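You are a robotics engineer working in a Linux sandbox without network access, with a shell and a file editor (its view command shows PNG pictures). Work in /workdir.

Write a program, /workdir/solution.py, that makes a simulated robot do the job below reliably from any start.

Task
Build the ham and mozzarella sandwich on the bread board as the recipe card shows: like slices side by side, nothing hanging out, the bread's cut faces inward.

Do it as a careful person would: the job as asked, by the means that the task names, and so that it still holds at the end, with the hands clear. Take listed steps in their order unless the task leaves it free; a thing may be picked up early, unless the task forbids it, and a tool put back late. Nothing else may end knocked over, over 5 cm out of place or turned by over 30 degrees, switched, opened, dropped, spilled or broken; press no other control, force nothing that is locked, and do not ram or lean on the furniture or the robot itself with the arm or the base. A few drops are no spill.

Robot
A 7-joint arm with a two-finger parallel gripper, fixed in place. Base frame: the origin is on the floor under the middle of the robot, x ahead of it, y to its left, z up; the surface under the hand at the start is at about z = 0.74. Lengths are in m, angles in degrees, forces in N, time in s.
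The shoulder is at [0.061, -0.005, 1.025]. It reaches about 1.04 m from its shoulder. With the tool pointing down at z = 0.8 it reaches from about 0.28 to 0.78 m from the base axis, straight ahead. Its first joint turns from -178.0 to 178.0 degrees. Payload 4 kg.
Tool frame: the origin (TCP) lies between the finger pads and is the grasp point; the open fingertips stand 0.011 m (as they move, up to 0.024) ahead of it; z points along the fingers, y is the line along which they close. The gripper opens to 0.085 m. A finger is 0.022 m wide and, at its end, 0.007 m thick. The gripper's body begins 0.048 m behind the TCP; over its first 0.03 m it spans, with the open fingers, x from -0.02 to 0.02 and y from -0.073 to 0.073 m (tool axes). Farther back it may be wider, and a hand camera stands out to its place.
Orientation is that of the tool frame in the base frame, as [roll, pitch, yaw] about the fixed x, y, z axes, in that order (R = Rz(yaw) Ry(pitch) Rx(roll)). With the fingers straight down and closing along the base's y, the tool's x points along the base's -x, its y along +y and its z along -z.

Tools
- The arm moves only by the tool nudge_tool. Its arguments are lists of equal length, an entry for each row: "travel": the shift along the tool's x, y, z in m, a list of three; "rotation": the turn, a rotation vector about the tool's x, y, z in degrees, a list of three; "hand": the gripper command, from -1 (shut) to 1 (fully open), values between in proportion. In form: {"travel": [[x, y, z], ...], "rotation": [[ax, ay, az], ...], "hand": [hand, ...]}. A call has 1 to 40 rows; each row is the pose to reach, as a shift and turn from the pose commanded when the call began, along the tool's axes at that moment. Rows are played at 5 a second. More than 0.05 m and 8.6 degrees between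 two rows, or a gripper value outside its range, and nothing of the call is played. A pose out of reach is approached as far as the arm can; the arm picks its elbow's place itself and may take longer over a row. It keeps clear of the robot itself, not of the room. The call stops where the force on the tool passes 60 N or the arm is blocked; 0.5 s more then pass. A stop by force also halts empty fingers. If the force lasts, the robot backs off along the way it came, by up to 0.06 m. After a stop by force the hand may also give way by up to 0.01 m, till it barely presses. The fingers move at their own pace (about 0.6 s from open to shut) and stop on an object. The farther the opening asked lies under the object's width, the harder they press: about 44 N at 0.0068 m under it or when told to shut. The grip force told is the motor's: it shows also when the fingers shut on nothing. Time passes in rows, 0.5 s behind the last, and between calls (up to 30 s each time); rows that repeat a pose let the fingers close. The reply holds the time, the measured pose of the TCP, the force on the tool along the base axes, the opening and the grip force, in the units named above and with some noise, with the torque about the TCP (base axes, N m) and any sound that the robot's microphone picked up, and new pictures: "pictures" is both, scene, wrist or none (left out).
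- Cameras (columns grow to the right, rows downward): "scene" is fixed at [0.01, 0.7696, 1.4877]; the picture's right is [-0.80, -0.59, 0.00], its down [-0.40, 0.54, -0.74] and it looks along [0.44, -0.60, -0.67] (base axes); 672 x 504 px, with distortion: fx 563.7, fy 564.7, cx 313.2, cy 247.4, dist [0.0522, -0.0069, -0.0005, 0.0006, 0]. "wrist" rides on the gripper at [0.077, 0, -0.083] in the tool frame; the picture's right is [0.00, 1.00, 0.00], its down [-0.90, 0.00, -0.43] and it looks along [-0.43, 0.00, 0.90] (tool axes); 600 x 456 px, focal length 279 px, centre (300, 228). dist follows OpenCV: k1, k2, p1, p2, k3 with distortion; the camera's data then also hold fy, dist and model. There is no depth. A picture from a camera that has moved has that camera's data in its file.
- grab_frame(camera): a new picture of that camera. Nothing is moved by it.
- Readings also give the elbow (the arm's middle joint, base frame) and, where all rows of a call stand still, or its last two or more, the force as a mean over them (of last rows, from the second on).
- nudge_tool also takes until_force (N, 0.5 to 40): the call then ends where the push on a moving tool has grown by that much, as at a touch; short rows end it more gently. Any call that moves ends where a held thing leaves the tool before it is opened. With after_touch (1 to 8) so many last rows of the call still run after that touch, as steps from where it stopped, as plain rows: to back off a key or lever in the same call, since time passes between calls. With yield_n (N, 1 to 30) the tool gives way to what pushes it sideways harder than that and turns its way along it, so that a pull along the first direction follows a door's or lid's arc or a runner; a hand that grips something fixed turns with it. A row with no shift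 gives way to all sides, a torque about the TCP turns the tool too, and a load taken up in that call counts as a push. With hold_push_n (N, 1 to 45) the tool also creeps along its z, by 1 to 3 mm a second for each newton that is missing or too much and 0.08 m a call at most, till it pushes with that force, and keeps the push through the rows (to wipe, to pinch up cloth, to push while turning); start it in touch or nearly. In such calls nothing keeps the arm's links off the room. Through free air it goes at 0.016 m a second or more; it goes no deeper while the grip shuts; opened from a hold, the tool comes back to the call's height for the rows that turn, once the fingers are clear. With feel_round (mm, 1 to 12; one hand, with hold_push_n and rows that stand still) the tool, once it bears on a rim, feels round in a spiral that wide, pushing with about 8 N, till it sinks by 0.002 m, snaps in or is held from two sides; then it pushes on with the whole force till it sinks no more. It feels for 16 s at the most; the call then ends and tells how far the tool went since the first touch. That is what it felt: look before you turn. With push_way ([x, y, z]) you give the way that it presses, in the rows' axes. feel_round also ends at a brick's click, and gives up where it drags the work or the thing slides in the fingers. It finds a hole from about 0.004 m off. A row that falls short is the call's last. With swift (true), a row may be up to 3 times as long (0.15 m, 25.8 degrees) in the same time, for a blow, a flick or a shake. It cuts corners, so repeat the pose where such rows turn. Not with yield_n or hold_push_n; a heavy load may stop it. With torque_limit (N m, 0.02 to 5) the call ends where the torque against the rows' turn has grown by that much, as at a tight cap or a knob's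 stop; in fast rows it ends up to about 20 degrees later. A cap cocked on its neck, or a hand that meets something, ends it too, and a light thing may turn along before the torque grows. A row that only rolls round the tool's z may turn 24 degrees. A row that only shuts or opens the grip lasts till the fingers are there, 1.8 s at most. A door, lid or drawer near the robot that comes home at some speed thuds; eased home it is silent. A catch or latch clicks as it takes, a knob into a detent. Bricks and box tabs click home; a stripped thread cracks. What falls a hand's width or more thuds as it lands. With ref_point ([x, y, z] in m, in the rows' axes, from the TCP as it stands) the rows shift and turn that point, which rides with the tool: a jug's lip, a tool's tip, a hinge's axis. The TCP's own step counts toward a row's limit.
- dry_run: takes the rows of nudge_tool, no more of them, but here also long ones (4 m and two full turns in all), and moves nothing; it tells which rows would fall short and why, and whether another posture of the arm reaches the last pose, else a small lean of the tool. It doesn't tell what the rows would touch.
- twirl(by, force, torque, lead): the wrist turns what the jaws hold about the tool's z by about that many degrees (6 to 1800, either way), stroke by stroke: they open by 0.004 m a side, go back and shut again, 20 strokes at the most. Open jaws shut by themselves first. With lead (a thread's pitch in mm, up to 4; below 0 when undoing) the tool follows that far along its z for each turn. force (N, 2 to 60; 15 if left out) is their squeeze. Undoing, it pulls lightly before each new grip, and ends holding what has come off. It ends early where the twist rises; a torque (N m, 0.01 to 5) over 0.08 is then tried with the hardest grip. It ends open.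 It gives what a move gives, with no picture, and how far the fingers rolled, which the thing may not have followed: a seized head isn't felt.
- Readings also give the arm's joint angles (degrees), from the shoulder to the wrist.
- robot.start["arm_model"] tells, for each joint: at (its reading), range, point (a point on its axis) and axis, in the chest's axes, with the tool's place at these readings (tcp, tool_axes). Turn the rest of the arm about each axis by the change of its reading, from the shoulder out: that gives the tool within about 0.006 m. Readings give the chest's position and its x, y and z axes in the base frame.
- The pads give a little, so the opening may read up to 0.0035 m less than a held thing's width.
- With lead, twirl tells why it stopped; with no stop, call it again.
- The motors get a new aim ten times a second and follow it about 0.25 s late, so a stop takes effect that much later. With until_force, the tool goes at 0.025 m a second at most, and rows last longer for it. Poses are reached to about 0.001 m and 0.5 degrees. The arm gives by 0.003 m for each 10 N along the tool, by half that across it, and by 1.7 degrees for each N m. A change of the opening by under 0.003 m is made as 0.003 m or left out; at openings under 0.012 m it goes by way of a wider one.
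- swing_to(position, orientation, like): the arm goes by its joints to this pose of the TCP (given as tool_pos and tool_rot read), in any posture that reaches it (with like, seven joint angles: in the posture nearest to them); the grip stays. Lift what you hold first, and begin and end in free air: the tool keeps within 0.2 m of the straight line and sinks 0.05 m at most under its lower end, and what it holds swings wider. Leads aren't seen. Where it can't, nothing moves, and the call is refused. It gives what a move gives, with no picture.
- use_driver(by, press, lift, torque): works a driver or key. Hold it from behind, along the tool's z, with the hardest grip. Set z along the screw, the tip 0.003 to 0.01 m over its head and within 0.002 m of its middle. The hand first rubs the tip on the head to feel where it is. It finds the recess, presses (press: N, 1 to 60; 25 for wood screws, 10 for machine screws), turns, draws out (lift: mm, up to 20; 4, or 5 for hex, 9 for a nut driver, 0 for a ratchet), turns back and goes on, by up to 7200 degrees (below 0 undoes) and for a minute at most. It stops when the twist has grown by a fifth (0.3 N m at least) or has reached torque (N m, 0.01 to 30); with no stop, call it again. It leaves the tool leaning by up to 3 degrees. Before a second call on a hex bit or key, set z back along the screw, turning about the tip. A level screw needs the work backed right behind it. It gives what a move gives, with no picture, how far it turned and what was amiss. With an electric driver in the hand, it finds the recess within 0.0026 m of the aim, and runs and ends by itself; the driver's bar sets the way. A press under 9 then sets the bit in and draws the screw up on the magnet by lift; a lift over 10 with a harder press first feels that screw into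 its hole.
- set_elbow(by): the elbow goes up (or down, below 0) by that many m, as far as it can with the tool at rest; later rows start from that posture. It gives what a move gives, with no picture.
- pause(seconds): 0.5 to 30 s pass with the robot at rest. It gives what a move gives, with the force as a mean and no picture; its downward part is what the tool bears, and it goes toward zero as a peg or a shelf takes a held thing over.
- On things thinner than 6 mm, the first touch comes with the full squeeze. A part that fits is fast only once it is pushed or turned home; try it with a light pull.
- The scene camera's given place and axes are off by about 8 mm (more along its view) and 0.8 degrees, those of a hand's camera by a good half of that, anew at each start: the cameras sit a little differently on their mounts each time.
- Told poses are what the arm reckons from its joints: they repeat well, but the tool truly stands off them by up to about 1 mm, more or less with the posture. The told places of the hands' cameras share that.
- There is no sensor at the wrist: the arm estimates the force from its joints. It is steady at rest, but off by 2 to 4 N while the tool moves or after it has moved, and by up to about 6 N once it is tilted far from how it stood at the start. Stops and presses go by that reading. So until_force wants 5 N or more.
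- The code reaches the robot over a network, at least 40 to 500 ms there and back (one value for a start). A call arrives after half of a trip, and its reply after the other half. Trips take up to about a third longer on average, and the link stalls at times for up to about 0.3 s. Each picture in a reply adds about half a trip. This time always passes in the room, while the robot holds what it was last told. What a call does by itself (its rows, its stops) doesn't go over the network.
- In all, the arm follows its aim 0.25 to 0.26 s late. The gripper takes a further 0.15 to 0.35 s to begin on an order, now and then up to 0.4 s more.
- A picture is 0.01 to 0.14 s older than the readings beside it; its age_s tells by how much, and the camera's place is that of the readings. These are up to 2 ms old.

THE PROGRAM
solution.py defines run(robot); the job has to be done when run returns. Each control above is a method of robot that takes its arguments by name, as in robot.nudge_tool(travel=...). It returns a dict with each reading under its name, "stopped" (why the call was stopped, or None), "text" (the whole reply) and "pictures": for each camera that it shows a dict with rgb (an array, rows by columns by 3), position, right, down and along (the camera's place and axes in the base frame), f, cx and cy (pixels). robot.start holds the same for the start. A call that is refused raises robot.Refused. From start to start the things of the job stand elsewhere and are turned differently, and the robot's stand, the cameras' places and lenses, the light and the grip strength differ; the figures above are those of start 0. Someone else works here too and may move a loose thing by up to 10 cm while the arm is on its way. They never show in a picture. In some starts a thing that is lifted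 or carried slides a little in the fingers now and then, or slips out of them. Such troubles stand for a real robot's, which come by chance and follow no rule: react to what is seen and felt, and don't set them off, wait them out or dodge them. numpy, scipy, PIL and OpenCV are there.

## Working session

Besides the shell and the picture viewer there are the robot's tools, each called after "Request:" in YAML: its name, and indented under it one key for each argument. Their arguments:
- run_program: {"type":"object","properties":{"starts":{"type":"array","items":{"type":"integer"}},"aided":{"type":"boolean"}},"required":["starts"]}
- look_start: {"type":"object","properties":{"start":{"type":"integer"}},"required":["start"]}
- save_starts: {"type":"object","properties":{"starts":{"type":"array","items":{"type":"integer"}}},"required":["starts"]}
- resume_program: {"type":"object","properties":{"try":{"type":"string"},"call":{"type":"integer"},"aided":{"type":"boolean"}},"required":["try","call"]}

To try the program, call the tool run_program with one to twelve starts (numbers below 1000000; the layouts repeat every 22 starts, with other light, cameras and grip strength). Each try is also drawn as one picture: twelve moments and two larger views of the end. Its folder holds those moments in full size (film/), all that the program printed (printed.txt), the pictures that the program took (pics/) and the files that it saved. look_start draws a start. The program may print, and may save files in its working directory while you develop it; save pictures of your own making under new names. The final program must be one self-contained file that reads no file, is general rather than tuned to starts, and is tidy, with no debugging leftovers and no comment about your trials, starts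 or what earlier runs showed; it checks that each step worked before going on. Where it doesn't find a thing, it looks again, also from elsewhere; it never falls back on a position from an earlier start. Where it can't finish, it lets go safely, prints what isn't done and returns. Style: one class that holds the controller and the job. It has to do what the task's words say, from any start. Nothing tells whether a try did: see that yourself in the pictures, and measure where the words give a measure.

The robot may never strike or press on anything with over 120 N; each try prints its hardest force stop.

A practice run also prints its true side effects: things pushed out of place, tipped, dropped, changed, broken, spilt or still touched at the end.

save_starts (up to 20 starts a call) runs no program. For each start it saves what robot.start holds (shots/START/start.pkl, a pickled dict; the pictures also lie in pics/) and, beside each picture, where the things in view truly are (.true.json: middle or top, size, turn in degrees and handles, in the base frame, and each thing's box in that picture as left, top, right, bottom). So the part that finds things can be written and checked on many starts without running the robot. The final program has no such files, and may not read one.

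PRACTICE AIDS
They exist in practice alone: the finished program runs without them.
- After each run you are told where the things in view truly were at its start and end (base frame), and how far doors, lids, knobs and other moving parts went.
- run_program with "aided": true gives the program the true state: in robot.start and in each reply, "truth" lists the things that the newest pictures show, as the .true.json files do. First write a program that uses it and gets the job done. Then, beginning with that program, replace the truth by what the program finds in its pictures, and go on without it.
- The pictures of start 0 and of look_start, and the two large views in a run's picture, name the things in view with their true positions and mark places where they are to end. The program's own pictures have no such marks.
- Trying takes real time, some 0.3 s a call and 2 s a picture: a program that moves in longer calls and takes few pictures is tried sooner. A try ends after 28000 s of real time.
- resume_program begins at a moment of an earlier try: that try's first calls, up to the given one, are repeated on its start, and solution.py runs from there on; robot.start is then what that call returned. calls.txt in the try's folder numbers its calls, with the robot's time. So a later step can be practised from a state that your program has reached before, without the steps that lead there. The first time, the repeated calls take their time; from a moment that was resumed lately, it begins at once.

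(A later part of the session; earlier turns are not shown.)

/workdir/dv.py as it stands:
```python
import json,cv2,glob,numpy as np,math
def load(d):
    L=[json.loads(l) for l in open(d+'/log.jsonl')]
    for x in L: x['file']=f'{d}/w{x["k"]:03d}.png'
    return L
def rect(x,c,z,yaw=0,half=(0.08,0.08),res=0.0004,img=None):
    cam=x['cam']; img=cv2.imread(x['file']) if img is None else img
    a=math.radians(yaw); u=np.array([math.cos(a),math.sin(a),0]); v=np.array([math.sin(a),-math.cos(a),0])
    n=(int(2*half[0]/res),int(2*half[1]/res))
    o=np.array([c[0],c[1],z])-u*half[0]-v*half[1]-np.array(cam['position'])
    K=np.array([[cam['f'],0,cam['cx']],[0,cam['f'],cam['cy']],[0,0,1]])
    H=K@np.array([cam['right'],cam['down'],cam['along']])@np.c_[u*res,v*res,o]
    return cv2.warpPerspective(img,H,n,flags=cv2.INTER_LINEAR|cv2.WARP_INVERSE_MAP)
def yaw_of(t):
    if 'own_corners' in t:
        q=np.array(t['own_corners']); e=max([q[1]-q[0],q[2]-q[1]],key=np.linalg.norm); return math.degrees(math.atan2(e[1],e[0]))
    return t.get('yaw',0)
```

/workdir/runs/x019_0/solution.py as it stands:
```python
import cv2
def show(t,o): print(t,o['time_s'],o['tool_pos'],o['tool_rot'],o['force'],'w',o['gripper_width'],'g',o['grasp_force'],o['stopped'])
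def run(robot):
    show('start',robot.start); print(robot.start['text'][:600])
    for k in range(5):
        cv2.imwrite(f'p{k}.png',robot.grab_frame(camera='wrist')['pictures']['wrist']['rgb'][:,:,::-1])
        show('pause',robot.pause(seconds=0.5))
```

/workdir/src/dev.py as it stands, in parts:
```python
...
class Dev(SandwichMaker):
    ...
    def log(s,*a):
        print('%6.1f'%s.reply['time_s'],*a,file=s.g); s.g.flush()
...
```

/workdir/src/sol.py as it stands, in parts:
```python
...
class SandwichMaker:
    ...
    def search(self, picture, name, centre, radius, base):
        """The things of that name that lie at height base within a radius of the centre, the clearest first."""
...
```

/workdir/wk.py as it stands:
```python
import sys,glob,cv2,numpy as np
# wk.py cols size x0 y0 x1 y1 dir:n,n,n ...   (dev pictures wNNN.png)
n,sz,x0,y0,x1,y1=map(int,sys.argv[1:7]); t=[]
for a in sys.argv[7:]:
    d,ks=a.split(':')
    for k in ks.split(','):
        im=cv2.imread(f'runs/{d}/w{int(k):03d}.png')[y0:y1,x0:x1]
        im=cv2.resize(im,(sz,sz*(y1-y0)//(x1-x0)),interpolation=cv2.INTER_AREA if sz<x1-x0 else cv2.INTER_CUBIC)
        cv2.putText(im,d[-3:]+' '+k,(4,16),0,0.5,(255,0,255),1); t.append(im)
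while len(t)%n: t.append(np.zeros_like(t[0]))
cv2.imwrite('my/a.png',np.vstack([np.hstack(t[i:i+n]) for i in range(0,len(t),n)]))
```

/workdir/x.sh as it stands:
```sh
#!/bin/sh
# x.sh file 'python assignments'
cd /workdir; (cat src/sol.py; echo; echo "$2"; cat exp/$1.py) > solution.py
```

```bash
cd /workdir; python3 fin.py 046; grep -h " DR " runs/046_*/dev.txt | grep open | cut -c11-150 | sed 's/open pic [0-9]* tcp \[[^]]*\]//; s/ w 0.*//' | sort
```

```text
100 ham(-32,-0 a-0 o7 100%) ham(31,-3 a-0 o7 99%) moz(-30,-0) moz(30,0) roc(-39,-1 a-6 o-4 100%) roc(24,0 a4 o-16 100%)
101 ham(-34,-0 a2 o9 100%) ham(31,1 a2 o7 100%) moz(-29,1) moz(32,1) roc(-35,1 a4 o-7 100%) roc(30,2 a11 o-5 100%)
104 ham(-29,-0 a-1 o6 100%) ham(29,0 a-1 o6 100%) moz(-30,1) moz(33,1) roc(-41,5 a-6 o3 100%) roc(34,-2 a-2 o-6 100%)
105 ham(-35,-1 a-2 o9 100%) ham(33,2 a89 o11 93%) moz(-31,-1) moz(28,1) roc(-32,-0 a7 o-7 100%) roc(35,1 a7 o-5 100%)
109 ham(-25,1 a3 o4 100%) ham(31,-2 a-4 o9 100%) moz(-29,-1) moz(29,0) roc(-40,15 a64 o13 100%)
6 ham(-35,-2 a2 o10 100%) ham(27,2 a1 o7 100%) moz(-29,0) moz(32,-1) roc(-41,-1 a-1 o-2 100%) roc(30,1 a1 o-9 100%)
ham 6  mid [ 3 -2] [[-29,-29,-2],[-29,27,0],[33,-28,-4],[34,25,-2]] 1.0
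ham 6  mid [-2  0] [[-32,27,-4],[-32,-26,-3],[30,27,0],[31,-28,0]] 1.0
ham 6  mid [-2  2] [[-33,28,-6],[-31,-25,-6],[30,-23,-1],[30,31,3]] 1.0
ham 6  mid [-2 -1] [[-34,25,-8],[-31,-29,-7],[29,-25,-3],[28,27,2]] 1.0
ham 6  mid [3 0] [[-28,-28,-3],[-29,27,-2],[33,-26,-6],[34,28,-2]] 1.0
ham 6  mid [6 1] [[-26,27,0],[-22,-27,0],[30,-24,-14],[33,31,-8]] 0.93
ham 7  mid [-2  1] [[-34,-26,-2],[-34,29,0],[30,26,2],[29,-27,6]] 1.0
ham 7  mid [-3  0] [[-35,-26,-2],[-35,28,-1],[29,-26,3],[29,27,6]] 1.0
ham 7  mid [-3  1] [[-36,-24,-3],[-32,30,-5],[27,-28,-2],[32,26,2]] 1.0
ham 7  mid [-4  0] [[-36,25,-3],[-34,-29,-3],[24,28,0],[28,-28,-1]] 1.0
ham 7  mid [-5 -1] [[-37,-27,-4],[-35,28,-3],[26,-29,3],[28,24,7]] 1.0
ham 7  mid [-5 -2] [[-36,-29,-6],[-36,27,-3],[26,-29,1],[27,25,4]] 1.0
roc 8  mid [  9 -15] [[-13,-30,0],[10,-41,-1],[8,9,14],[27,-1,4]] 1.0
roc 8  mid [ 0 -1] [[-25,-12,4],[-22,14,4],[22,-14,5],[24,8,12]] 1.0
roc 8  mid [-2  1] [[-26,10,2],[-22,-15,2],[20,-5,3],[14,15,17]] 1.0
roc 8  mid [-3  2] [[-27,-8,4],[-25,17,4],[19,-10,8],[18,13,14]] 1.0
roc 8  mid [-9  1] [[-33,13,6],[-32,-13,7],[13,11,2],[12,-7,9]] 1.0
roc 8  mid [2 0] [[-21,11,2],[-19,-15,2],[25,-9,2],[24,15,8]] 1.0
roc 9  mid [ 3 -1] [[-19,-17,2],[-20,9,4],[26,-9,8],[22,14,13]] 1.0
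roc 9  mid [-1 -1] [[-25,11,2],[-23,-15,2],[19,-10,5],[20,15,11]] 1.0
roc 9  mid [-5 -1] [[-29,-12,2],[-27,14,2],[17,-13,11],[13,8,19]] 1.0
roc 9  mid [-8  1] [[-32,-10,1],[-30,16,1],[15,-11,6],[12,10,16]] 1.0
roc 9  mid [-9  6] [[-35,-3,1],[-32,23,1],[10,-8,8],[15,14,10]] 1.0
```

```bash
cd /workdir; awk '$1>410' runs/046_start109/dev.txt | grep -E "DR|locate \(|close_on |lower_around |lies_r" | grep -v " > " | cut -c1-190 | head -14; grep -h "DR roc" runs/046_*/dev.txt | grep down | cut -c11-150 | sed 's/down pic [0-9]* tcp \[[^]]*\]//'; k=$(grep "DR roc 8 down" runs/046_start109/dev.txt | sed 's/.*pic \([0-9]*\).*/\1/'); python3 wk.py 6 250 170 110 430 370 046_start109:$((k-3)),$((k-2)),$k,$((k+1)),$((k+2)),$((k+4))
```

```text
 416.0 DR roc 8 down pic 71 tcp [13 -1] mid [ 0 -2] [[-22,6,1],[-20,-19,9],[16,-8,12],[13,12,21]] 0.89 w 0.0029
 419.8 DR roc 8 open pic 72 tcp [21  0] mid [  9 -15] [[-13,-30,0],[10,-41,-1],[8,9,14],[27,-1,4]] 1.0 w 0.0279
 428.8 locate (<rocket leaf [0.5688 0.2197] yaw 80 base 0.7995 fit 0.95 | true-[-2.8  0.3] yaw 7 z 0.803 lies_open 1.0>, pic) w 0.0851 g 0.1 F 0.2
 431.8 lower_around None w 0.0276 g 0.0 F 1.0
 436.8 locate (<rocket leaf [0.5688 0.2199] yaw 80 base 0.7995 fit 0.95 | true-[-3.   0.3] yaw 8 z 0.803 lies_open 1.0>, pic) w 0.0851 g 0.1 F -0.3
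 439.8 lower_around None w 0.0276 g 0.1 F 0.3
 444.7 locate (<rocket leaf [0.569  0.2199] yaw 80 base 0.7995 fit 0.94 | true-[-3.1  0.5] yaw 8 z 0.803 lies_open 1.0>, pic) w 0.0851 g 0.1 F -0.8
 447.7 lower_around None w 0.0283 g 0.1 F -0.6
 452.7 locate (<rocket leaf [0.569  0.2201] yaw 80 base 0.7995 fit 0.94 | true-[-3.2  0.5] yaw 7 z 0.803 lies_open 1.0>, pic) w 0.0851 g 0.0 F -2.0
 455.7 lower_around None w 0.0276 g 0.0 F -0.6
 460.9 locate (<rocket leaf [0.5692 0.2201] yaw 80 base 0.7995 fit 0.94 | true-[-3.2  0.6] yaw 8 z 0.803 lies_open 1.0>, pic) w 0.0851 g 0.1 F 0.2
 463.9 lower_around None w 0.0279 g 0.0 F -0.9
 468.9 locate (<rocket leaf [0.569  0.2199] yaw 80 base 0.7995 fit 0.94 | true-[-3.   0.4] yaw 7 z 0.803 lies_open 1.0>, pic) w 0.0851 g 0.1 F -0.6
 471.9 lower_around None w 0.0276 g 0.0 F 1.1
roc 8  mid [-6  1] [[-28,-13,4],[-26,13,4],[13,-9,11],[13,15,13]] 0.94 w 0.0016
roc 9  mid [-6 -4] [[-29,7,7],[-26,-18,8],[13,-11,19],[12,11,23]] 1.0 w 0.0023
roc 8  mid [ 0 -1] [[-19,-15,2],[-18,11,2],[13,-12,15],[13,12,26]] 0.83 w 0.0024
roc 9  mid [ 1 -1] [[-18,-13,2],[-18,11,2],[14,-12,16],[13,12,21]] 0.89 w 0.0024
roc 8  mid [-3 -2] [[-23,10,3],[-23,-15,5],[13,-12,20],[12,10,25]] 1.0 w 0.0023
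roc 9  mid [-4  3] [[-25,16,1],[-25,-9,2],[12,-10,18],[13,11,22]] 0.94 w 0.0017
roc 8  mid [ 1 -1] [[-18,-14,3],[-18,11,3],[14,-11,18],[13,13,23]] 0.87 w 0.0024
roc 9  mid [ 1 -2] [[-18,-15,1],[-17,11,3],[14,-13,17],[15,10,22]] 0.87 w 0.0024
roc 8  mid [ 0 -2] [[-22,6,1],[-20,-19,9],[16,-8,12],[13,12,21]] 0.89 w 0.0029
roc 8  mid [-3  0] [[-23,11,2],[-22,-13,4],[12,-8,20],[12,13,26]] 0.94 w 0.0024
roc 9  mid [-3 -3] [[-26,7,1],[-22,-19,0],[14,-13,20],[14,10,23]] 0.98 w 0.002
```

View /workdir/my/a.png

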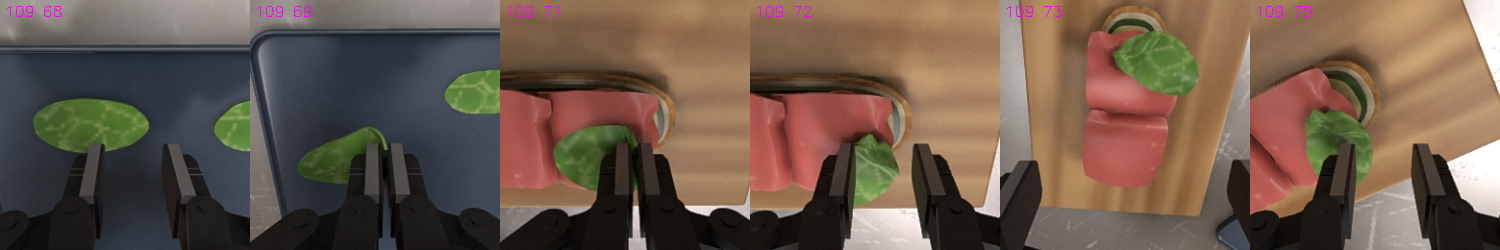

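```bash
cd /workdir; awk '$2>411 && $2<417' runs/046_start109/calls.txt | tr '\n' ';'; grep "set_down > (rocket" runs/046_start109/dev.txt | cut -c1-100
```

```text
287 413.1 s nudge_tool;288 416.0 s nudge_tool;289 416.2 s grab_frame; 410.8 set_down > (rocket leaf, <G [0.5771 0.2365] h 110 t 0 s 1>, 0.7995)
```

```bash
cd /workdir; ./x.sh dr2 "WHAT='roc';SIDE=1;H=0.009;RATIO=0;SHIFT=-0.002"
```

```text
(no output)
```

Request:
resume_program:
  try: "046_start109"
  call: 287
  aided: true

```text
start 109: the program ran to its end; ended at 425 s after 8 calls; force stops 0; side effects: none; picture: runs/047_start109/film.png
truly, at the start (base frame, m): roll bottom middle [0.398, 0.498, 0.753], turned -78.0 degrees; courgette slice middle [0.564, 0.533, 0.747], turned -78.0 degrees; tomato slice middle [0.418, -0.028, 0.748], turned -56.0 degrees; tomato slice middle [0.388, -0.132, 0.748], turned -6.0 degrees; mozzarella slice middle [0.487, -0.047, 0.749]; mozzarella slice middle [0.458, -0.151, 0.749]; ham slice middle [0.562, -0.069, 0.745], its own corners [[0.544, -0.03, 0.745], [0.527, -0.092, 0.745], [0.58, -0.107, 0.745], [0.598, -0.045, 0.745]], 100% lying open; ham slice middle [0.533, -0.172, 0.745], its own corners [[0.515, -0.133, 0.745], [0.498, -0.196, 0.745], [0.55, -0.21, 0.745], [0.569, -0.149, 0.745]], 100% lying open; rocket leaf middle [0.629, -0.088, 0.745], its own corners [[0.624, -0.061, 0.745], [0.611, -0.107, 0.745], [0.635, -0.115, 0.745], [0.649, -0.067, 0.745]], 100% lying open; rocket leaf middle [0.6, -0.191, 0.745], its own corners [[0.594, -0.164, 0.746], [0.581, -0.211, 0.746], [0.606, -0.218, 0.746], [0.62, -0.171, 0.746]], 100% lying open; roll top middle [0.481, 0.515, 0.756], turned -78.0 degrees; bread board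 middle [0.526, 0.216, 0.748], turned 20.0 degrees; blue platter middle [0.501, 0.519, 0.745], turned -78.0 degrees; blue platter middle [0.512, -0.11, 0.745], turned -106.0 degrees; recipe card middle [0.829, 0.191, 0.873], turned -84.0 degrees
truly, at the end (base frame, m): roll bottom middle [0.525, 0.217, 0.765], turned -160.0 degrees; courgette slice middle [0.523, 0.218, 0.778], turned -160.0 degrees; tomato slice middle [0.553, 0.228, 0.785], turned -17.0 degrees; tomato slice middle [0.497, 0.208, 0.785], turned 35.0 degrees; ham slice middle [0.549, 0.225, 0.797], its own corners [[0.531, 0.188, 0.791], [0.586, 0.213, 0.795], [0.568, 0.262, 0.799], [0.511, 0.239, 0.789]], 100% lying open; ham slice middle [0.495, 0.208, 0.798], its own corners [[0.519, 0.243, 0.8], [0.458, 0.226, 0.793], [0.472, 0.173, 0.795], [0.533, 0.191, 0.796]], 100% lying open; rocket leaf middle [0.56, 0.219, 0.804], its own corners [[0.56, 0.193, 0.801], [0.578, 0.232, 0.804], [0.56, 0.242, 0.815], [0.537, 0.206, 0.802]], 100% lying open; rocket leaf middle [0.6, -0.192, 0.745], its own corners [[0.594, -0.164, 0.746], [0.581, -0.211, 0.746], [0.606, -0.218, 0.746], [0.62, -0.171, 0.746]], 100% lying open; roll top middle [0.481, 0.515, 0.756], turned -78.0 degrees; bread board middle [0.526, 0.216, 0.748], turned 20.0 degrees; recipe card middle [0.829, 0.191, 0.873], turned -84.0 degrees; blue platter middle [0.501, 0.519, 0.745], turned -78.0 degrees; blue platter middle [0.512, -0.11, 0.745], turned -106.0 degrees
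hang moz(-1,0) ham(-5,-1)
down moz(-1,0) ham(-5,-1) roc(4,-2)[[-19,7,3],[-16,-19,6],[17,12,17],[20,-7,7]] 0.94
done moz(-1,0) ham(-5,-1) roc(4,-11)[[-22,-15,3],[-5,-35,2],[12,11,16],[25,-5,5]] 1.00
```

```bash
cd /workdir; ./x.sh dr2 "WHAT='roc';SIDE=1;H=0.009;RATIO=1/3;SHIFT=-0.002"
```

```text
(no output)
```

Request:
resume_program:
  try: "046_start109"
  call: 287
  aided: true

```text
start 109: the program ran to its end; ended at 424 s after 8 calls; force stops 0; side effects: none; picture: runs/048_start109/film.png
truly, at the start (base frame, m): roll bottom middle [0.398, 0.498, 0.753], turned -78.0 degrees; courgette slice middle [0.564, 0.533, 0.747], turned -78.0 degrees; tomato slice middle [0.418, -0.028, 0.748], turned -56.0 degrees; tomato slice middle [0.388, -0.132, 0.748], turned -6.0 degrees; mozzarella slice middle [0.487, -0.047, 0.749]; mozzarella slice middle [0.458, -0.151, 0.749]; ham slice middle [0.562, -0.069, 0.745], its own corners [[0.544, -0.03, 0.745], [0.527, -0.092, 0.745], [0.58, -0.107, 0.745], [0.598, -0.045, 0.745]], 100% lying open; ham slice middle [0.533, -0.172, 0.745], its own corners [[0.515, -0.133, 0.745], [0.498, -0.196, 0.745], [0.55, -0.21, 0.745], [0.569, -0.149, 0.745]], 100% lying open; rocket leaf middle [0.629, -0.088, 0.745], its own corners [[0.624, -0.061, 0.745], [0.611, -0.107, 0.745], [0.635, -0.115, 0.745], [0.649, -0.067, 0.745]], 100% lying open; rocket leaf middle [0.6, -0.191, 0.745], its own corners [[0.594, -0.164, 0.746], [0.581, -0.211, 0.746], [0.606, -0.218, 0.746], [0.62, -0.171, 0.746]], 100% lying open; roll top middle [0.481, 0.515, 0.756], turned -78.0 degrees; bread board middle [0.526, 0.216, 0.748], turned 20.0 degrees; blue platter middle [0.501, 0.519, 0.745], turned -78.0 degrees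; blue platter middle [0.512, -0.11, 0.745], turned -106.0 degrees; recipe card middle [0.829, 0.191, 0.873], turned -84.0 degrees
truly, at the end (base frame, m): roll bottom middle [0.525, 0.217, 0.765], turned -160.0 degrees; courgette slice middle [0.523, 0.218, 0.778], turned -160.0 degrees; tomato slice middle [0.552, 0.228, 0.785], turned -17.0 degrees; tomato slice middle [0.497, 0.208, 0.785], turned 35.0 degrees; ham slice middle [0.549, 0.225, 0.797], its own corners [[0.531, 0.188, 0.791], [0.586, 0.213, 0.794], [0.568, 0.262, 0.799], [0.511, 0.239, 0.789]], 100% lying open; ham slice middle [0.495, 0.208, 0.798], its own corners [[0.519, 0.243, 0.8], [0.458, 0.226, 0.793], [0.472, 0.173, 0.795], [0.533, 0.191, 0.796]], 100% lying open; rocket leaf middle [0.563, 0.218, 0.803], its own corners [[0.563, 0.191, 0.8], [0.581, 0.231, 0.803], [0.564, 0.242, 0.813], [0.54, 0.205, 0.801]], 100% lying open; rocket leaf middle [0.6, -0.192, 0.745], its own corners [[0.594, -0.164, 0.746], [0.581, -0.211, 0.746], [0.606, -0.218, 0.746], [0.62, -0.171, 0.746]], 100% lying open; roll top middle [0.481, 0.515, 0.756], turned -78.0 degrees; bread board middle [0.526, 0.216, 0.748], turned 20.0 degrees; recipe card middle [0.829, 0.191, 0.873], turned -84.0 degrees; blue platter middle [0.501, 0.519, 0.745], turned -78.0 degrees; blue platter middle [0.512, -0.11, 0.745], turned -106.0 degrees
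hang ham(-5,-1)
down ham(-5,-1) roc(4,-2)[[-19,7,3],[-16,-19,6],[17,12,17],[20,-7,7]] 0.94
done ham(-5,-1) roc(6,-13)[[-20,-17,2],[-3,-38,1],[15,10,14],[28,-7,4]] 1.00
```

```bash
cd /workdir; ./x.sh dr2 "WHAT='roc';SIDE=1;H=0.014;RATIO=0;SHIFT=-0.002"
```

```text
(no output)
```

Request:
resume_program:
  try: "046_start109"
  call: 287
  aided: true

```text
start 109: the program ran to its end; ended at 424 s after 8 calls; force stops 0; side effects: none; picture: runs/049_start109/film.png
truly, at the start (base frame, m): roll bottom middle [0.398, 0.498, 0.753], turned -78.0 degrees; courgette slice middle [0.564, 0.533, 0.747], turned -78.0 degrees; tomato slice middle [0.418, -0.028, 0.748], turned -56.0 degrees; tomato slice middle [0.388, -0.132, 0.748], turned -6.0 degrees; mozzarella slice middle [0.487, -0.047, 0.749]; mozzarella slice middle [0.458, -0.151, 0.749]; ham slice middle [0.562, -0.069, 0.745], its own corners [[0.544, -0.03, 0.745], [0.527, -0.092, 0.745], [0.58, -0.107, 0.745], [0.598, -0.045, 0.745]], 100% lying open; ham slice middle [0.533, -0.172, 0.745], its own corners [[0.515, -0.133, 0.745], [0.498, -0.196, 0.745], [0.55, -0.21, 0.745], [0.569, -0.149, 0.745]], 100% lying open; rocket leaf middle [0.629, -0.088, 0.745], its own corners [[0.624, -0.061, 0.745], [0.611, -0.107, 0.745], [0.635, -0.115, 0.745], [0.649, -0.067, 0.745]], 100% lying open; rocket leaf middle [0.6, -0.191, 0.745], its own corners [[0.594, -0.164, 0.746], [0.581, -0.211, 0.746], [0.606, -0.218, 0.746], [0.62, -0.171, 0.746]], 100% lying open; roll top middle [0.481, 0.515, 0.756], turned -78.0 degrees; bread board middle [0.526, 0.216, 0.748], turned 20.0 degrees; blue platter middle [0.501, 0.519, 0.745], turned -78.0 degrees; blue platter middle [0.512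, -0.11, 0.745], turned -106.0 degrees; recipe card middle [0.829, 0.191, 0.873], turned -84.0 degrees
truly, at the end (base frame, m): roll bottom middle [0.525, 0.217, 0.765], turned -160.0 degrees; courgette slice middle [0.523, 0.218, 0.778], turned -160.0 degrees; tomato slice middle [0.552, 0.228, 0.785], turned -17.0 degrees; tomato slice middle [0.497, 0.208, 0.785], turned 35.0 degrees; ham slice middle [0.549, 0.225, 0.797], its own corners [[0.531, 0.188, 0.791], [0.586, 0.213, 0.795], [0.568, 0.262, 0.8], [0.511, 0.239, 0.789]], 100% lying open; ham slice middle [0.495, 0.208, 0.798], its own corners [[0.519, 0.243, 0.8], [0.458, 0.226, 0.793], [0.472, 0.173, 0.795], [0.533, 0.191, 0.796]], 100% lying open; rocket leaf middle [0.56, 0.212, 0.803], its own corners [[0.572, 0.188, 0.798], [0.57, 0.231, 0.803], [0.551, 0.234, 0.814], [0.546, 0.19, 0.8]], 100% lying open; rocket leaf middle [0.6, -0.192, 0.745], its own corners [[0.594, -0.164, 0.746], [0.581, -0.211, 0.746], [0.606, -0.218, 0.746], [0.62, -0.171, 0.746]], 100% lying open; roll top middle [0.481, 0.515, 0.756], turned -78.0 degrees; bread board middle [0.526, 0.216, 0.748], turned 20.0 degrees; recipe card middle [0.829, 0.191, 0.873], turned -84.0 degrees; blue platter middle [0.501, 0.519, 0.745], turned -78.0 degrees; blue platter middle [0.512, -0.11, 0.745], turned -106.0 degrees
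hang ham(-5,-1)
down ham(-5,-1) roc(3,-3)[[-18,6,2],[-15,-19,10],[17,12,22],[20,-8,13]] 0.91
done ham(-5,-1) roc(1,-17)[[-19,-33,1],[0,6,15],[5,-44,-1],[17,-3,4]] 1.00
```

```bash
cd /workdir; for d in 043_start105 046_start105 046_start104; do echo == $d; awk '/locate \(<rocket/{f=1} /locate \(<roll top/{f=0} f' runs/$d/dev.txt | grep -E "locate \(|close_on [TF]|lower_around N|in_hand|drag|give_back|STOP|ACCEPT" | grep -v "   > " | sed 's/base [0-9.]* //; s/, pic).*//; s/SEAT.*//; s/rocket leaf/leaf/; s/0\././g' | cut -c1-125; done
```

```text
== 043_start105
 396.6 locate (<leaf [ .6704 -.1316] yaw 88 fit 1.00 | true-[ 1.7 -.6] yaw 1 z .745 lies_open 1.0>
 406.2 close_on True w .0024 g 41.0 F 3.6
 408.2 in_hand 0 w .0024 g 4.6 z .8330 true-[ 1.9 -9.3] yaw -78 z .822 lies_open .63
 416.0 in_hand 0 w .0024 g 4.7 z .8735 true-[ 3.1 -9.2] yaw -77 z .866 lies_open .7
 432.0 locate (<leaf [.4826 .2335] yaw -3 fit .99 | true-[-.7  1.5] yaw -2 z .805 lies_open 1.0>
 432.0 ACCEPT <leaf [.4826 .2335] yaw -3 fit .99 | true-[-.7  1.5] yaw -2 z .805 lies_open 1.0> 
 434.8 locate (<leaf [ .6751 -.0237] yaw 88 fit 1.00 | true-[1.7 .1] yaw -0 z .745 lies_open 1.0>
 444.7 close_on False w .0 g 39.1 F 2.9
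 498.9 locate (<leaf [.4028 .3729] yaw 46 fit 1.00 | true-[-.5  .6] yaw 0 z .741 lies_open 1.0>
 511.4 close_on True w .0024 g 41.0 F 7.2
 513.5 in_hand 0 w .0024 g 4.4 z .8330 true-[.8 6.2] yaw 77 z .819 lies_open .53
 524.5 in_hand 0 w .0024 g 41.0 z .8735 true-[3.4 7.8] yaw 65 z .864 lies_open .49
 543.7 locate (<leaf [.5459 .2174] yaw 165 fit 1.00 | true-[ .4 -1.5] yaw -3 z .804 lies_open 1.0>
 543.7 ACCEPT <leaf [.5459 .2174] yaw 165 fit 1.00 | true-[ .4 -1.5] yaw -3 z .804 lies_open 1.0> 
== 046_start105
 35.6 locate (<leaf [ .6705 -.1319] yaw 88 fit 1.00 | true-[ 1.9 -.4] yaw 1 z .745 lies_open 1.0>
 36.7 close_on True w .0024 g 4.9 F 3.7
 362.6 in_hand 0 w .0024 g 4.8 z .8333 true-[  1.1 -1.3] yaw -90 z .823 lies_open .7
 369.3 in_hand 0 w .0024 g 4.2 z .8738 true-[  1. -11.] yaw -85 z .867 lies_open .7
 383.5 locate (<leaf [.4838 .2321] yaw 171 fit .00 | true-[1.7 .3] yaw 5 z .802 lies_open 1.0>
 383.5 ACCEPT <leaf [.4838 .2321] yaw 171 fit .00 | true-[1.7 .3] yaw 5 z .802 lies_open 1.0> 
 386.4 locate (<leaf [ .6751 -.0239] yaw 88 fit 1.00 | true-[1.9 .2] yaw -0 z .745 lies_open 1.0>
 395.7 close_on False w .0003 g 4.9 F 2.2
 402.7 locate (<leaf [ .6524 -.0131] yaw 138 fit 1.00 | true-[ .3 -1.2] yaw 1 z .746 lies_open 1.0>
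 413.1 close_on True w .0024 g 41.4 F 4.2
 415.1 in_hand 0 w .0024 g 41.1 z .8333 true-[ .4 -8.9] yaw 86 z .822 lies_open .64
 421.7 in_hand 0 w .0024 g 4.8 z .8738 true-[ 1.2 -8.2] yaw 88 z .865 lies_open .55
 437.0 locate (<leaf [.5438 .2216] yaw 1 fit .94 | true-[.2 2.4] yaw -3 z .805 lies_open 1.0>
 437.0 ACCEPT <leaf [.5438 .2216] yaw 1 fit .94 | true-[.2 2.4] yaw -3 z .805 lies_open 1.0> 
== 046_start104
 375.9 locate (<leaf [ .7945 -.2093] yaw 92 fit 1.00 | true-[-1.7 -.4] yaw -0 z .745 lies_open 1.0>
 375.9 drag > (<leaf [ .7945 -.2093] yaw 92 fit 1.00 | true-[-1.7 -.4] yaw -0 z .745 lies_open 1.0>)
 377.7   pic 68 view<drag<advance leaf
 395.4 locate (<leaf [ .7463 -.1751] yaw 93 fit 1.00 | true-[-.9 -.7] yaw 0 z .745 lies_open 1.0>
 406.5 close_on True w .0023 g 34.4 F 5.8
 409.6 in_hand 0 w .0023 g 35.0 z .8328 true-[  2.4 -13.6] yaw -89 z .823 lies_open .81
 416.3 in_hand 0 w .0023 g 35.3 z .8733 true-[  2.4 -14. ] yaw -89 z .865 lies_open .81
 433.0 locate (<leaf [.6329 .1511] yaw 164 fit .92 | true-[-.4  1. ] yaw -1 z .803 lies_open 1.0>
 433.0 ACCEPT <leaf [.6329 .1511] yaw 164 fit .92 | true-[-.4  1. ] yaw -1 z .803 lies_open 1.0> 
 436.1 locate (<leaf [ .7896 -.1018] yaw 93 fit 1.00 | true-[-1.3 -1.3] yaw -0 z .745 lies_open 1.0>
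 436.1 drag > (<leaf [ .7896 -.1018] yaw 93 fit 1.00 | true-[-1.3 -1.3] yaw -0 z .745 lies_open 1.0>)
 437.9   pic 78 view<drag<advance leaf
 454.4 locate (<leaf [ .7588 -.1019] yaw 94 fit 1.00 | true-[-1.2 -1.1] yaw 1 z .745 lies_open 1.0>
 464.7 close_on True w .0021 g 35.3 F 6.1
 466.7 in_hand 0 w .0021 g 34.8 z .8328 true-[-.1 16.5] yaw 89 z .831 lies_open .98
 475.8 in_hand 0 w .0017 g 35.2 z .8733 true-[ 2.7 16.2] yaw 90 z .862 lies_open .89
 494.6 locate (<leaf [.7026 .1312] yaw 163 fit 1.00 | true-[-1.4 -.2] yaw 0 z .802 lies_open 1.0>
 494.6 ACCEPT <leaf [.7026 .1312] yaw 163 fit 1.00 | true-[-1.4 -.2] yaw 0 z .802 lies_open 1.0> 
```

```bash
cd /workdir; awk '$1>434.5 && $1<449' runs/043_start105/dev.txt | grep -v "true-" | cut -c1-130 | head -22; python3 - <<'E'
import glob,re
rows=[]
for d in sorted(glob.glob('runs/04[136]_start*')):
    L=open(d+'/dev.txt').read().split('\n'); name=None
    for i,l in enumerate(L):
        m=re.search(r'locate \(<(\w+)',l)
        if m: name=m.group(1)
        if ' close_on ' in l and name in('ham','rocket'):
            t=[x for x in L[i-6:i] if re.search(r' touch 0',x)]; r=[x for x in L[i-6:i] if 'rise<close_on' in x]; h=[x for x in L[i-6:i] if 'hand<close_on' in x]
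            z=lambda x:float(re.search(r'\[(.*)\]',x).group(1).split()[2])
            rows.append((name[0],l.split()[2][0],float(t[0].split()[2])*1000-744,z(r[0]),z(h[0]),float(l.split()[4])*1000))
for n in 'hr': print(n,' '.join('%s%.1f/%.1f/%.1f/%.1f'%(r[1].replace('T',''),*r[2:]) for r in sorted(rows,key=lambda r:r[2]) if r[0]==n))
E
python3 wk.py 6 250 170 110 430 370 043_start105:91,92,93,94 046_start105:74,75
```

```text
 434.8    > move<view<locate 10 miss [ 0.6 -0.2  0.1] F 0.3 cmd 85.0 w 84.8 g 0.0
 434.8   pic 92 view<locate<advance rocket leaf
 434.8 choose_grip <G [ 0.6741 -0.0477] h -2 t 0 s 1> w 0.0848 g 0.0 F 0.3
 436.8    > move<lower_around<advance 3 miss [-0.2 -0.1 -0.3] F -0.9 cmd 28.0 w 28.4 g 0.0
 436.8   pic 93 lower_around<advance<run rocket leaf
 438.9    > descend<touch<lower_around 7 miss [0.6 0.5 0.8] F -1.6 cmd 28.0 w 28.4 g 0.1
 439.9    > move<touch<lower_around 2 miss [-0.2 -0.3 -0.5] F -2.2 cmd 28.0 w 28.4 g 0.1
 441.0    > touch<lower_around<advance 2 miss [ 0.2 -0.6  3.7] F 3.9 cmd 28.0 w 28.4 g 0.0
 442.0    > rise<touch<lower_around 2 miss [-0.9  0.7 -3.6] F -0.6 cmd 28.0 w 28.4 g 0.1
 442.0 touch 0.7459 w 0.0284 g 0.1 F -0.6
 442.0 lower_around (<G [ 0.6741 -0.0476] h -2 t 0 s 1>, 0.7459) w 0.0284 g 0.1 F -0.6
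 442.9    > rise<close_on<advance 2 miss [ 0.2 -0.2  2.4] F 1.5 cmd 28.0 w 28.4 g 0.2
 444.7    > hand<close_on<advance 4 miss [1.1 0.3 0.3] F 2.9 cmd 0.0 w 0.0 g 39.1
 444.7 close_on False w 0.0 g 39.1 F 2.9
 446.5    > hand<advance<run 4 miss [ 0.3 -0.3 -0.7] F 2.1 cmd 28.0 w 28.1 g 0.0
 447.8    > rise<advance<run 4 miss [-1.5 -0.5 -2.3] F -1.8 cmd 28.0 w 28.1 g 0.0
h 1.2/2.3/0.6/2.8 1.3/2.3/0.6/3.2 1.5/2.2/0.7/2.4 1.6/2.3/0.4/2.7 1.7/2.3/0.3/2.7 1.7/2.3/0.8/3.3 1.8/2.2/0.6/2.8 1.8/2.4/0.6/3.3 1.8/2.3/0.6/2.7 1.8/2.3/0.6/2.7 1.8/2.3/0.4/2.7 1.9/2.4/0.7/2.6 1.9/2.2/0.6/2.8 1.9/2.2/0.5/2.7 1.9/2.2/0.7/2.9 1.9/2.2/1.2/2.7 1.9/2.3/0.4/3.2 1.9/2.3/0.5/2.9 1.9/2.2/0.5/2.9 1.9/2.4/0.4/3.2 2.0/2.3/0.6/2.8 2.0/2.4/0.4/2.7 2.0/2.3/0.4/2.7 F2.0/2.1/0.6/0.0 2.0/2.2/0.6/3.2 2.0/2.3/0.7/2.7 2.0/2.3/0.4/3.2 2.1/2.3/0.6/2.3 2.1/2.3/0.3/2.3 F2.1/2.3/0.4/0.0 2.1/2.1/0.8/2.3 2.1/2.3/0.5/2.7 2.1/2.3/0.5/2.7 2.2/2.3/0.7/2.4 2.2/2.3/0.4/2.7 2.3/2.2/0.5/2.6 F2.3/2.3/0.2/0.0 2.3/2.4/0.2/2.3 2.4/2.3/0.7/2.7
r -2.0/2.3/0.5/2.4 0.8/2.4/0.6/2.4 0.9/2.3/0.4/2.4 1.0/2.3/2.3/2.4 1.1/2.3/0.2/2.4 1.4/2.4/1.2/2.4 1.4/2.4/0.5/2.4 F1.4/2.3/0.4/0.0 1.4/2.4/2.4/2.3 1.5/2.7/0.5/1.6 1.5/2.3/0.5/2.0 1.5/2.4/1.4/2.4 1.5/2.4/0.5/1.6 1.5/2.4/0.4/2.3 1.5/2.5/0.7/2.1 1.6/2.3/1.7/2.4 1.6/2.3/0.3/2.3 1.6/2.5/0.8/2.3 F1.6/2.3/0.1/0.0 1.6/2.3/0.5/2.5 1.6/2.3/1.3/2.9 1.7/2.4/0.7/2.3 1.7/2.3/0.8/2.4 1.7/2.3/0.8/2.4 1.7/2.3/0.6/2.4 1.8/2.3/0.7/2.3 F1.8/2.4/0.2/0.0 1.8/2.4/1.0/2.9 1.8/2.3/0.5/2.4 1.9/2.4/0.7/2.3 1.9/2.3/0.9/2.3 F1.9/2.4/0.3/0.0 1.9/2.4/0.3/2.4 1.9/2.3/0.5/2.4 F1.9/2.3/0.4/0.3 1.9/1.9/0.7/2.4 2.0/2.4/0.2/2.3 2.1/2.2/1.8/2.6
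```

View /workdir/my/a.png

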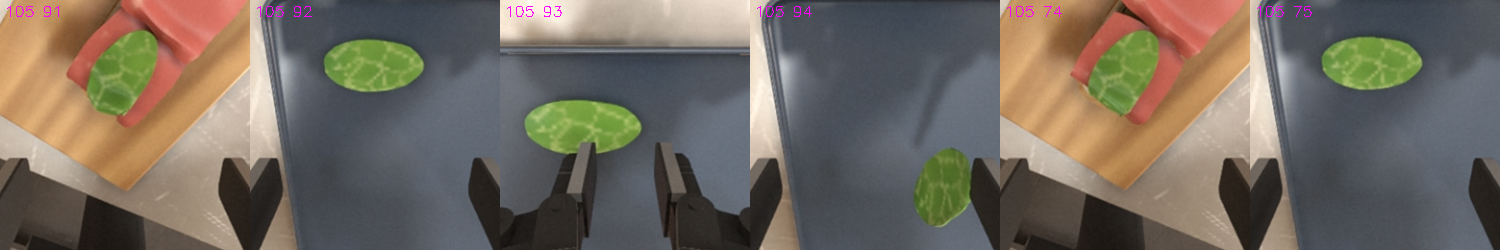

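```bash
cd /workdir; cat > pd.py <<'E'
import glob,re,sys,json,numpy as np
rows=[]
for d in sorted(glob.glob('runs/'+sys.argv[1]+'_start*')):
    try: L=open(d+'/dev.txt').read().split('\n'); J={x['k']:x for x in map(json.loads,open(d+'/log.jsonl'))}
    except Exception: continue
    for i,l in enumerate(L):
        m=re.search(r'pic (\d+) lower_around\S* (.*)',l)
        if m: k,name=int(m.group(1)),m.group(2)
        m=re.search(r'lower_around \(<G \[(.*?)\] h (\S+) t \S+ s (\S+)>',l)
        if m: g=np.array(m.group(1).split(),float); h=np.radians(float(m.group(2))); sd=int(m.group(3))
        if ' close_on ' in l and name in('ham slice','rocket leaf'):
            t=min((t for t in J[k]['truth'] if t['name']==name),key=lambda t:np.linalg.norm(t['centre'][:2]-g))
            way=sd*np.array([np.sin(h),-np.cos(h)]); q=(g-t['centre'][:2])*1000
            c=np.array(t['own_corners'])[:,:2]; e=max([c[1]-c[0]+c[2]-c[3],c[2]-c[1]+c[3]-c[0]],key=np.linalg.norm)
            a=(np.degrees(np.arctan2(way[1],way[0])-np.arctan2(e[1],e[0]))+90)%180-90
            rows.append((name[0],l.split()[2][0],q@way,q@[-way[1],way[0]],a,'e' if e@way>0 else 'w',d[-3:],float(l.split()[4])*1000))
for n in 'rh': print(n,' '.join('%s%.1f/%.1f/%.0f%s'%(r[1].replace('T','').replace('F','**F'),*r[2:6]) for r in sorted(rows,key=lambda r:r[2]) if r[0]==n))
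E
python3 pd.py '04[136]'
```

```text
r 21.6/0.9/0w 22.3/1.1/0w 22.5/-0.2/0w 22.6/0.2/1e 22.7/0.0/0w 22.8/0.7/1w 22.9/0.3/-1w 23.0/0.8/-1w 23.0/0.2/-0w 23.1/0.4/-1w 23.1/0.4/-0w 23.2/0.7/0w 23.2/-1.0/-1e 23.3/0.1/-0w 23.4/1.6/1w 23.4/-0.5/0e 23.5/0.7/1w 23.5/-0.8/0w 23.8/-1.2/0e 23.8/1.4/0e **F23.9/1.2/-1w 23.9/1.2/0w 24.1/0.1/1w 24.1/0.9/-0w 24.4/0.7/1w 24.4/0.9/-0e 24.6/-1.4/1e 24.7/0.3/0w 24.7/1.0/0e 24.8/1.0/0w 24.9/0.6/0w 25.0/-1.2/0w **F25.0/0.1/1w 25.1/-0.4/1w 25.4/-0.7/1w **F25.6/-0.0/0e **F25.7/0.7/0e **F25.9/-0.2/0e
h 23.8/0.7/1w 24.4/0.6/1w 24.8/0.7/0w 24.8/-0.1/0e 24.9/0.1/0w 25.1/0.4/0e 25.2/0.2/1w 25.2/0.1/-0w 25.3/0.3/-0w 25.3/0.1/1w **F25.3/-0.4/0w 25.4/-1.3/-0w **F25.4/-0.0/-0e 25.6/-0.5/-0w 25.6/-0.4/-0e 25.6/1.6/0e 25.7/0.6/1w 25.9/1.0/-0w 26.0/1.2/0w 26.0/0.6/0w 26.1/1.0/-0w 26.3/0.8/0w 26.4/1.2/0e 26.7/0.1/1e 26.8/-1.4/0e 26.9/-0.2/1w 27.1/0.5/1w 27.1/0.3/1w 27.1/0.2/1e 27.1/1.2/0e 27.3/0.5/1w **F27.3/0.9/0e 27.3/-0.6/1w 27.4/-1.3/0w 27.4/1.1/0w 27.6/-1.1/1w 27.6/1.0/0w 27.7/1.2/0e 28.0/1.1/0e
```

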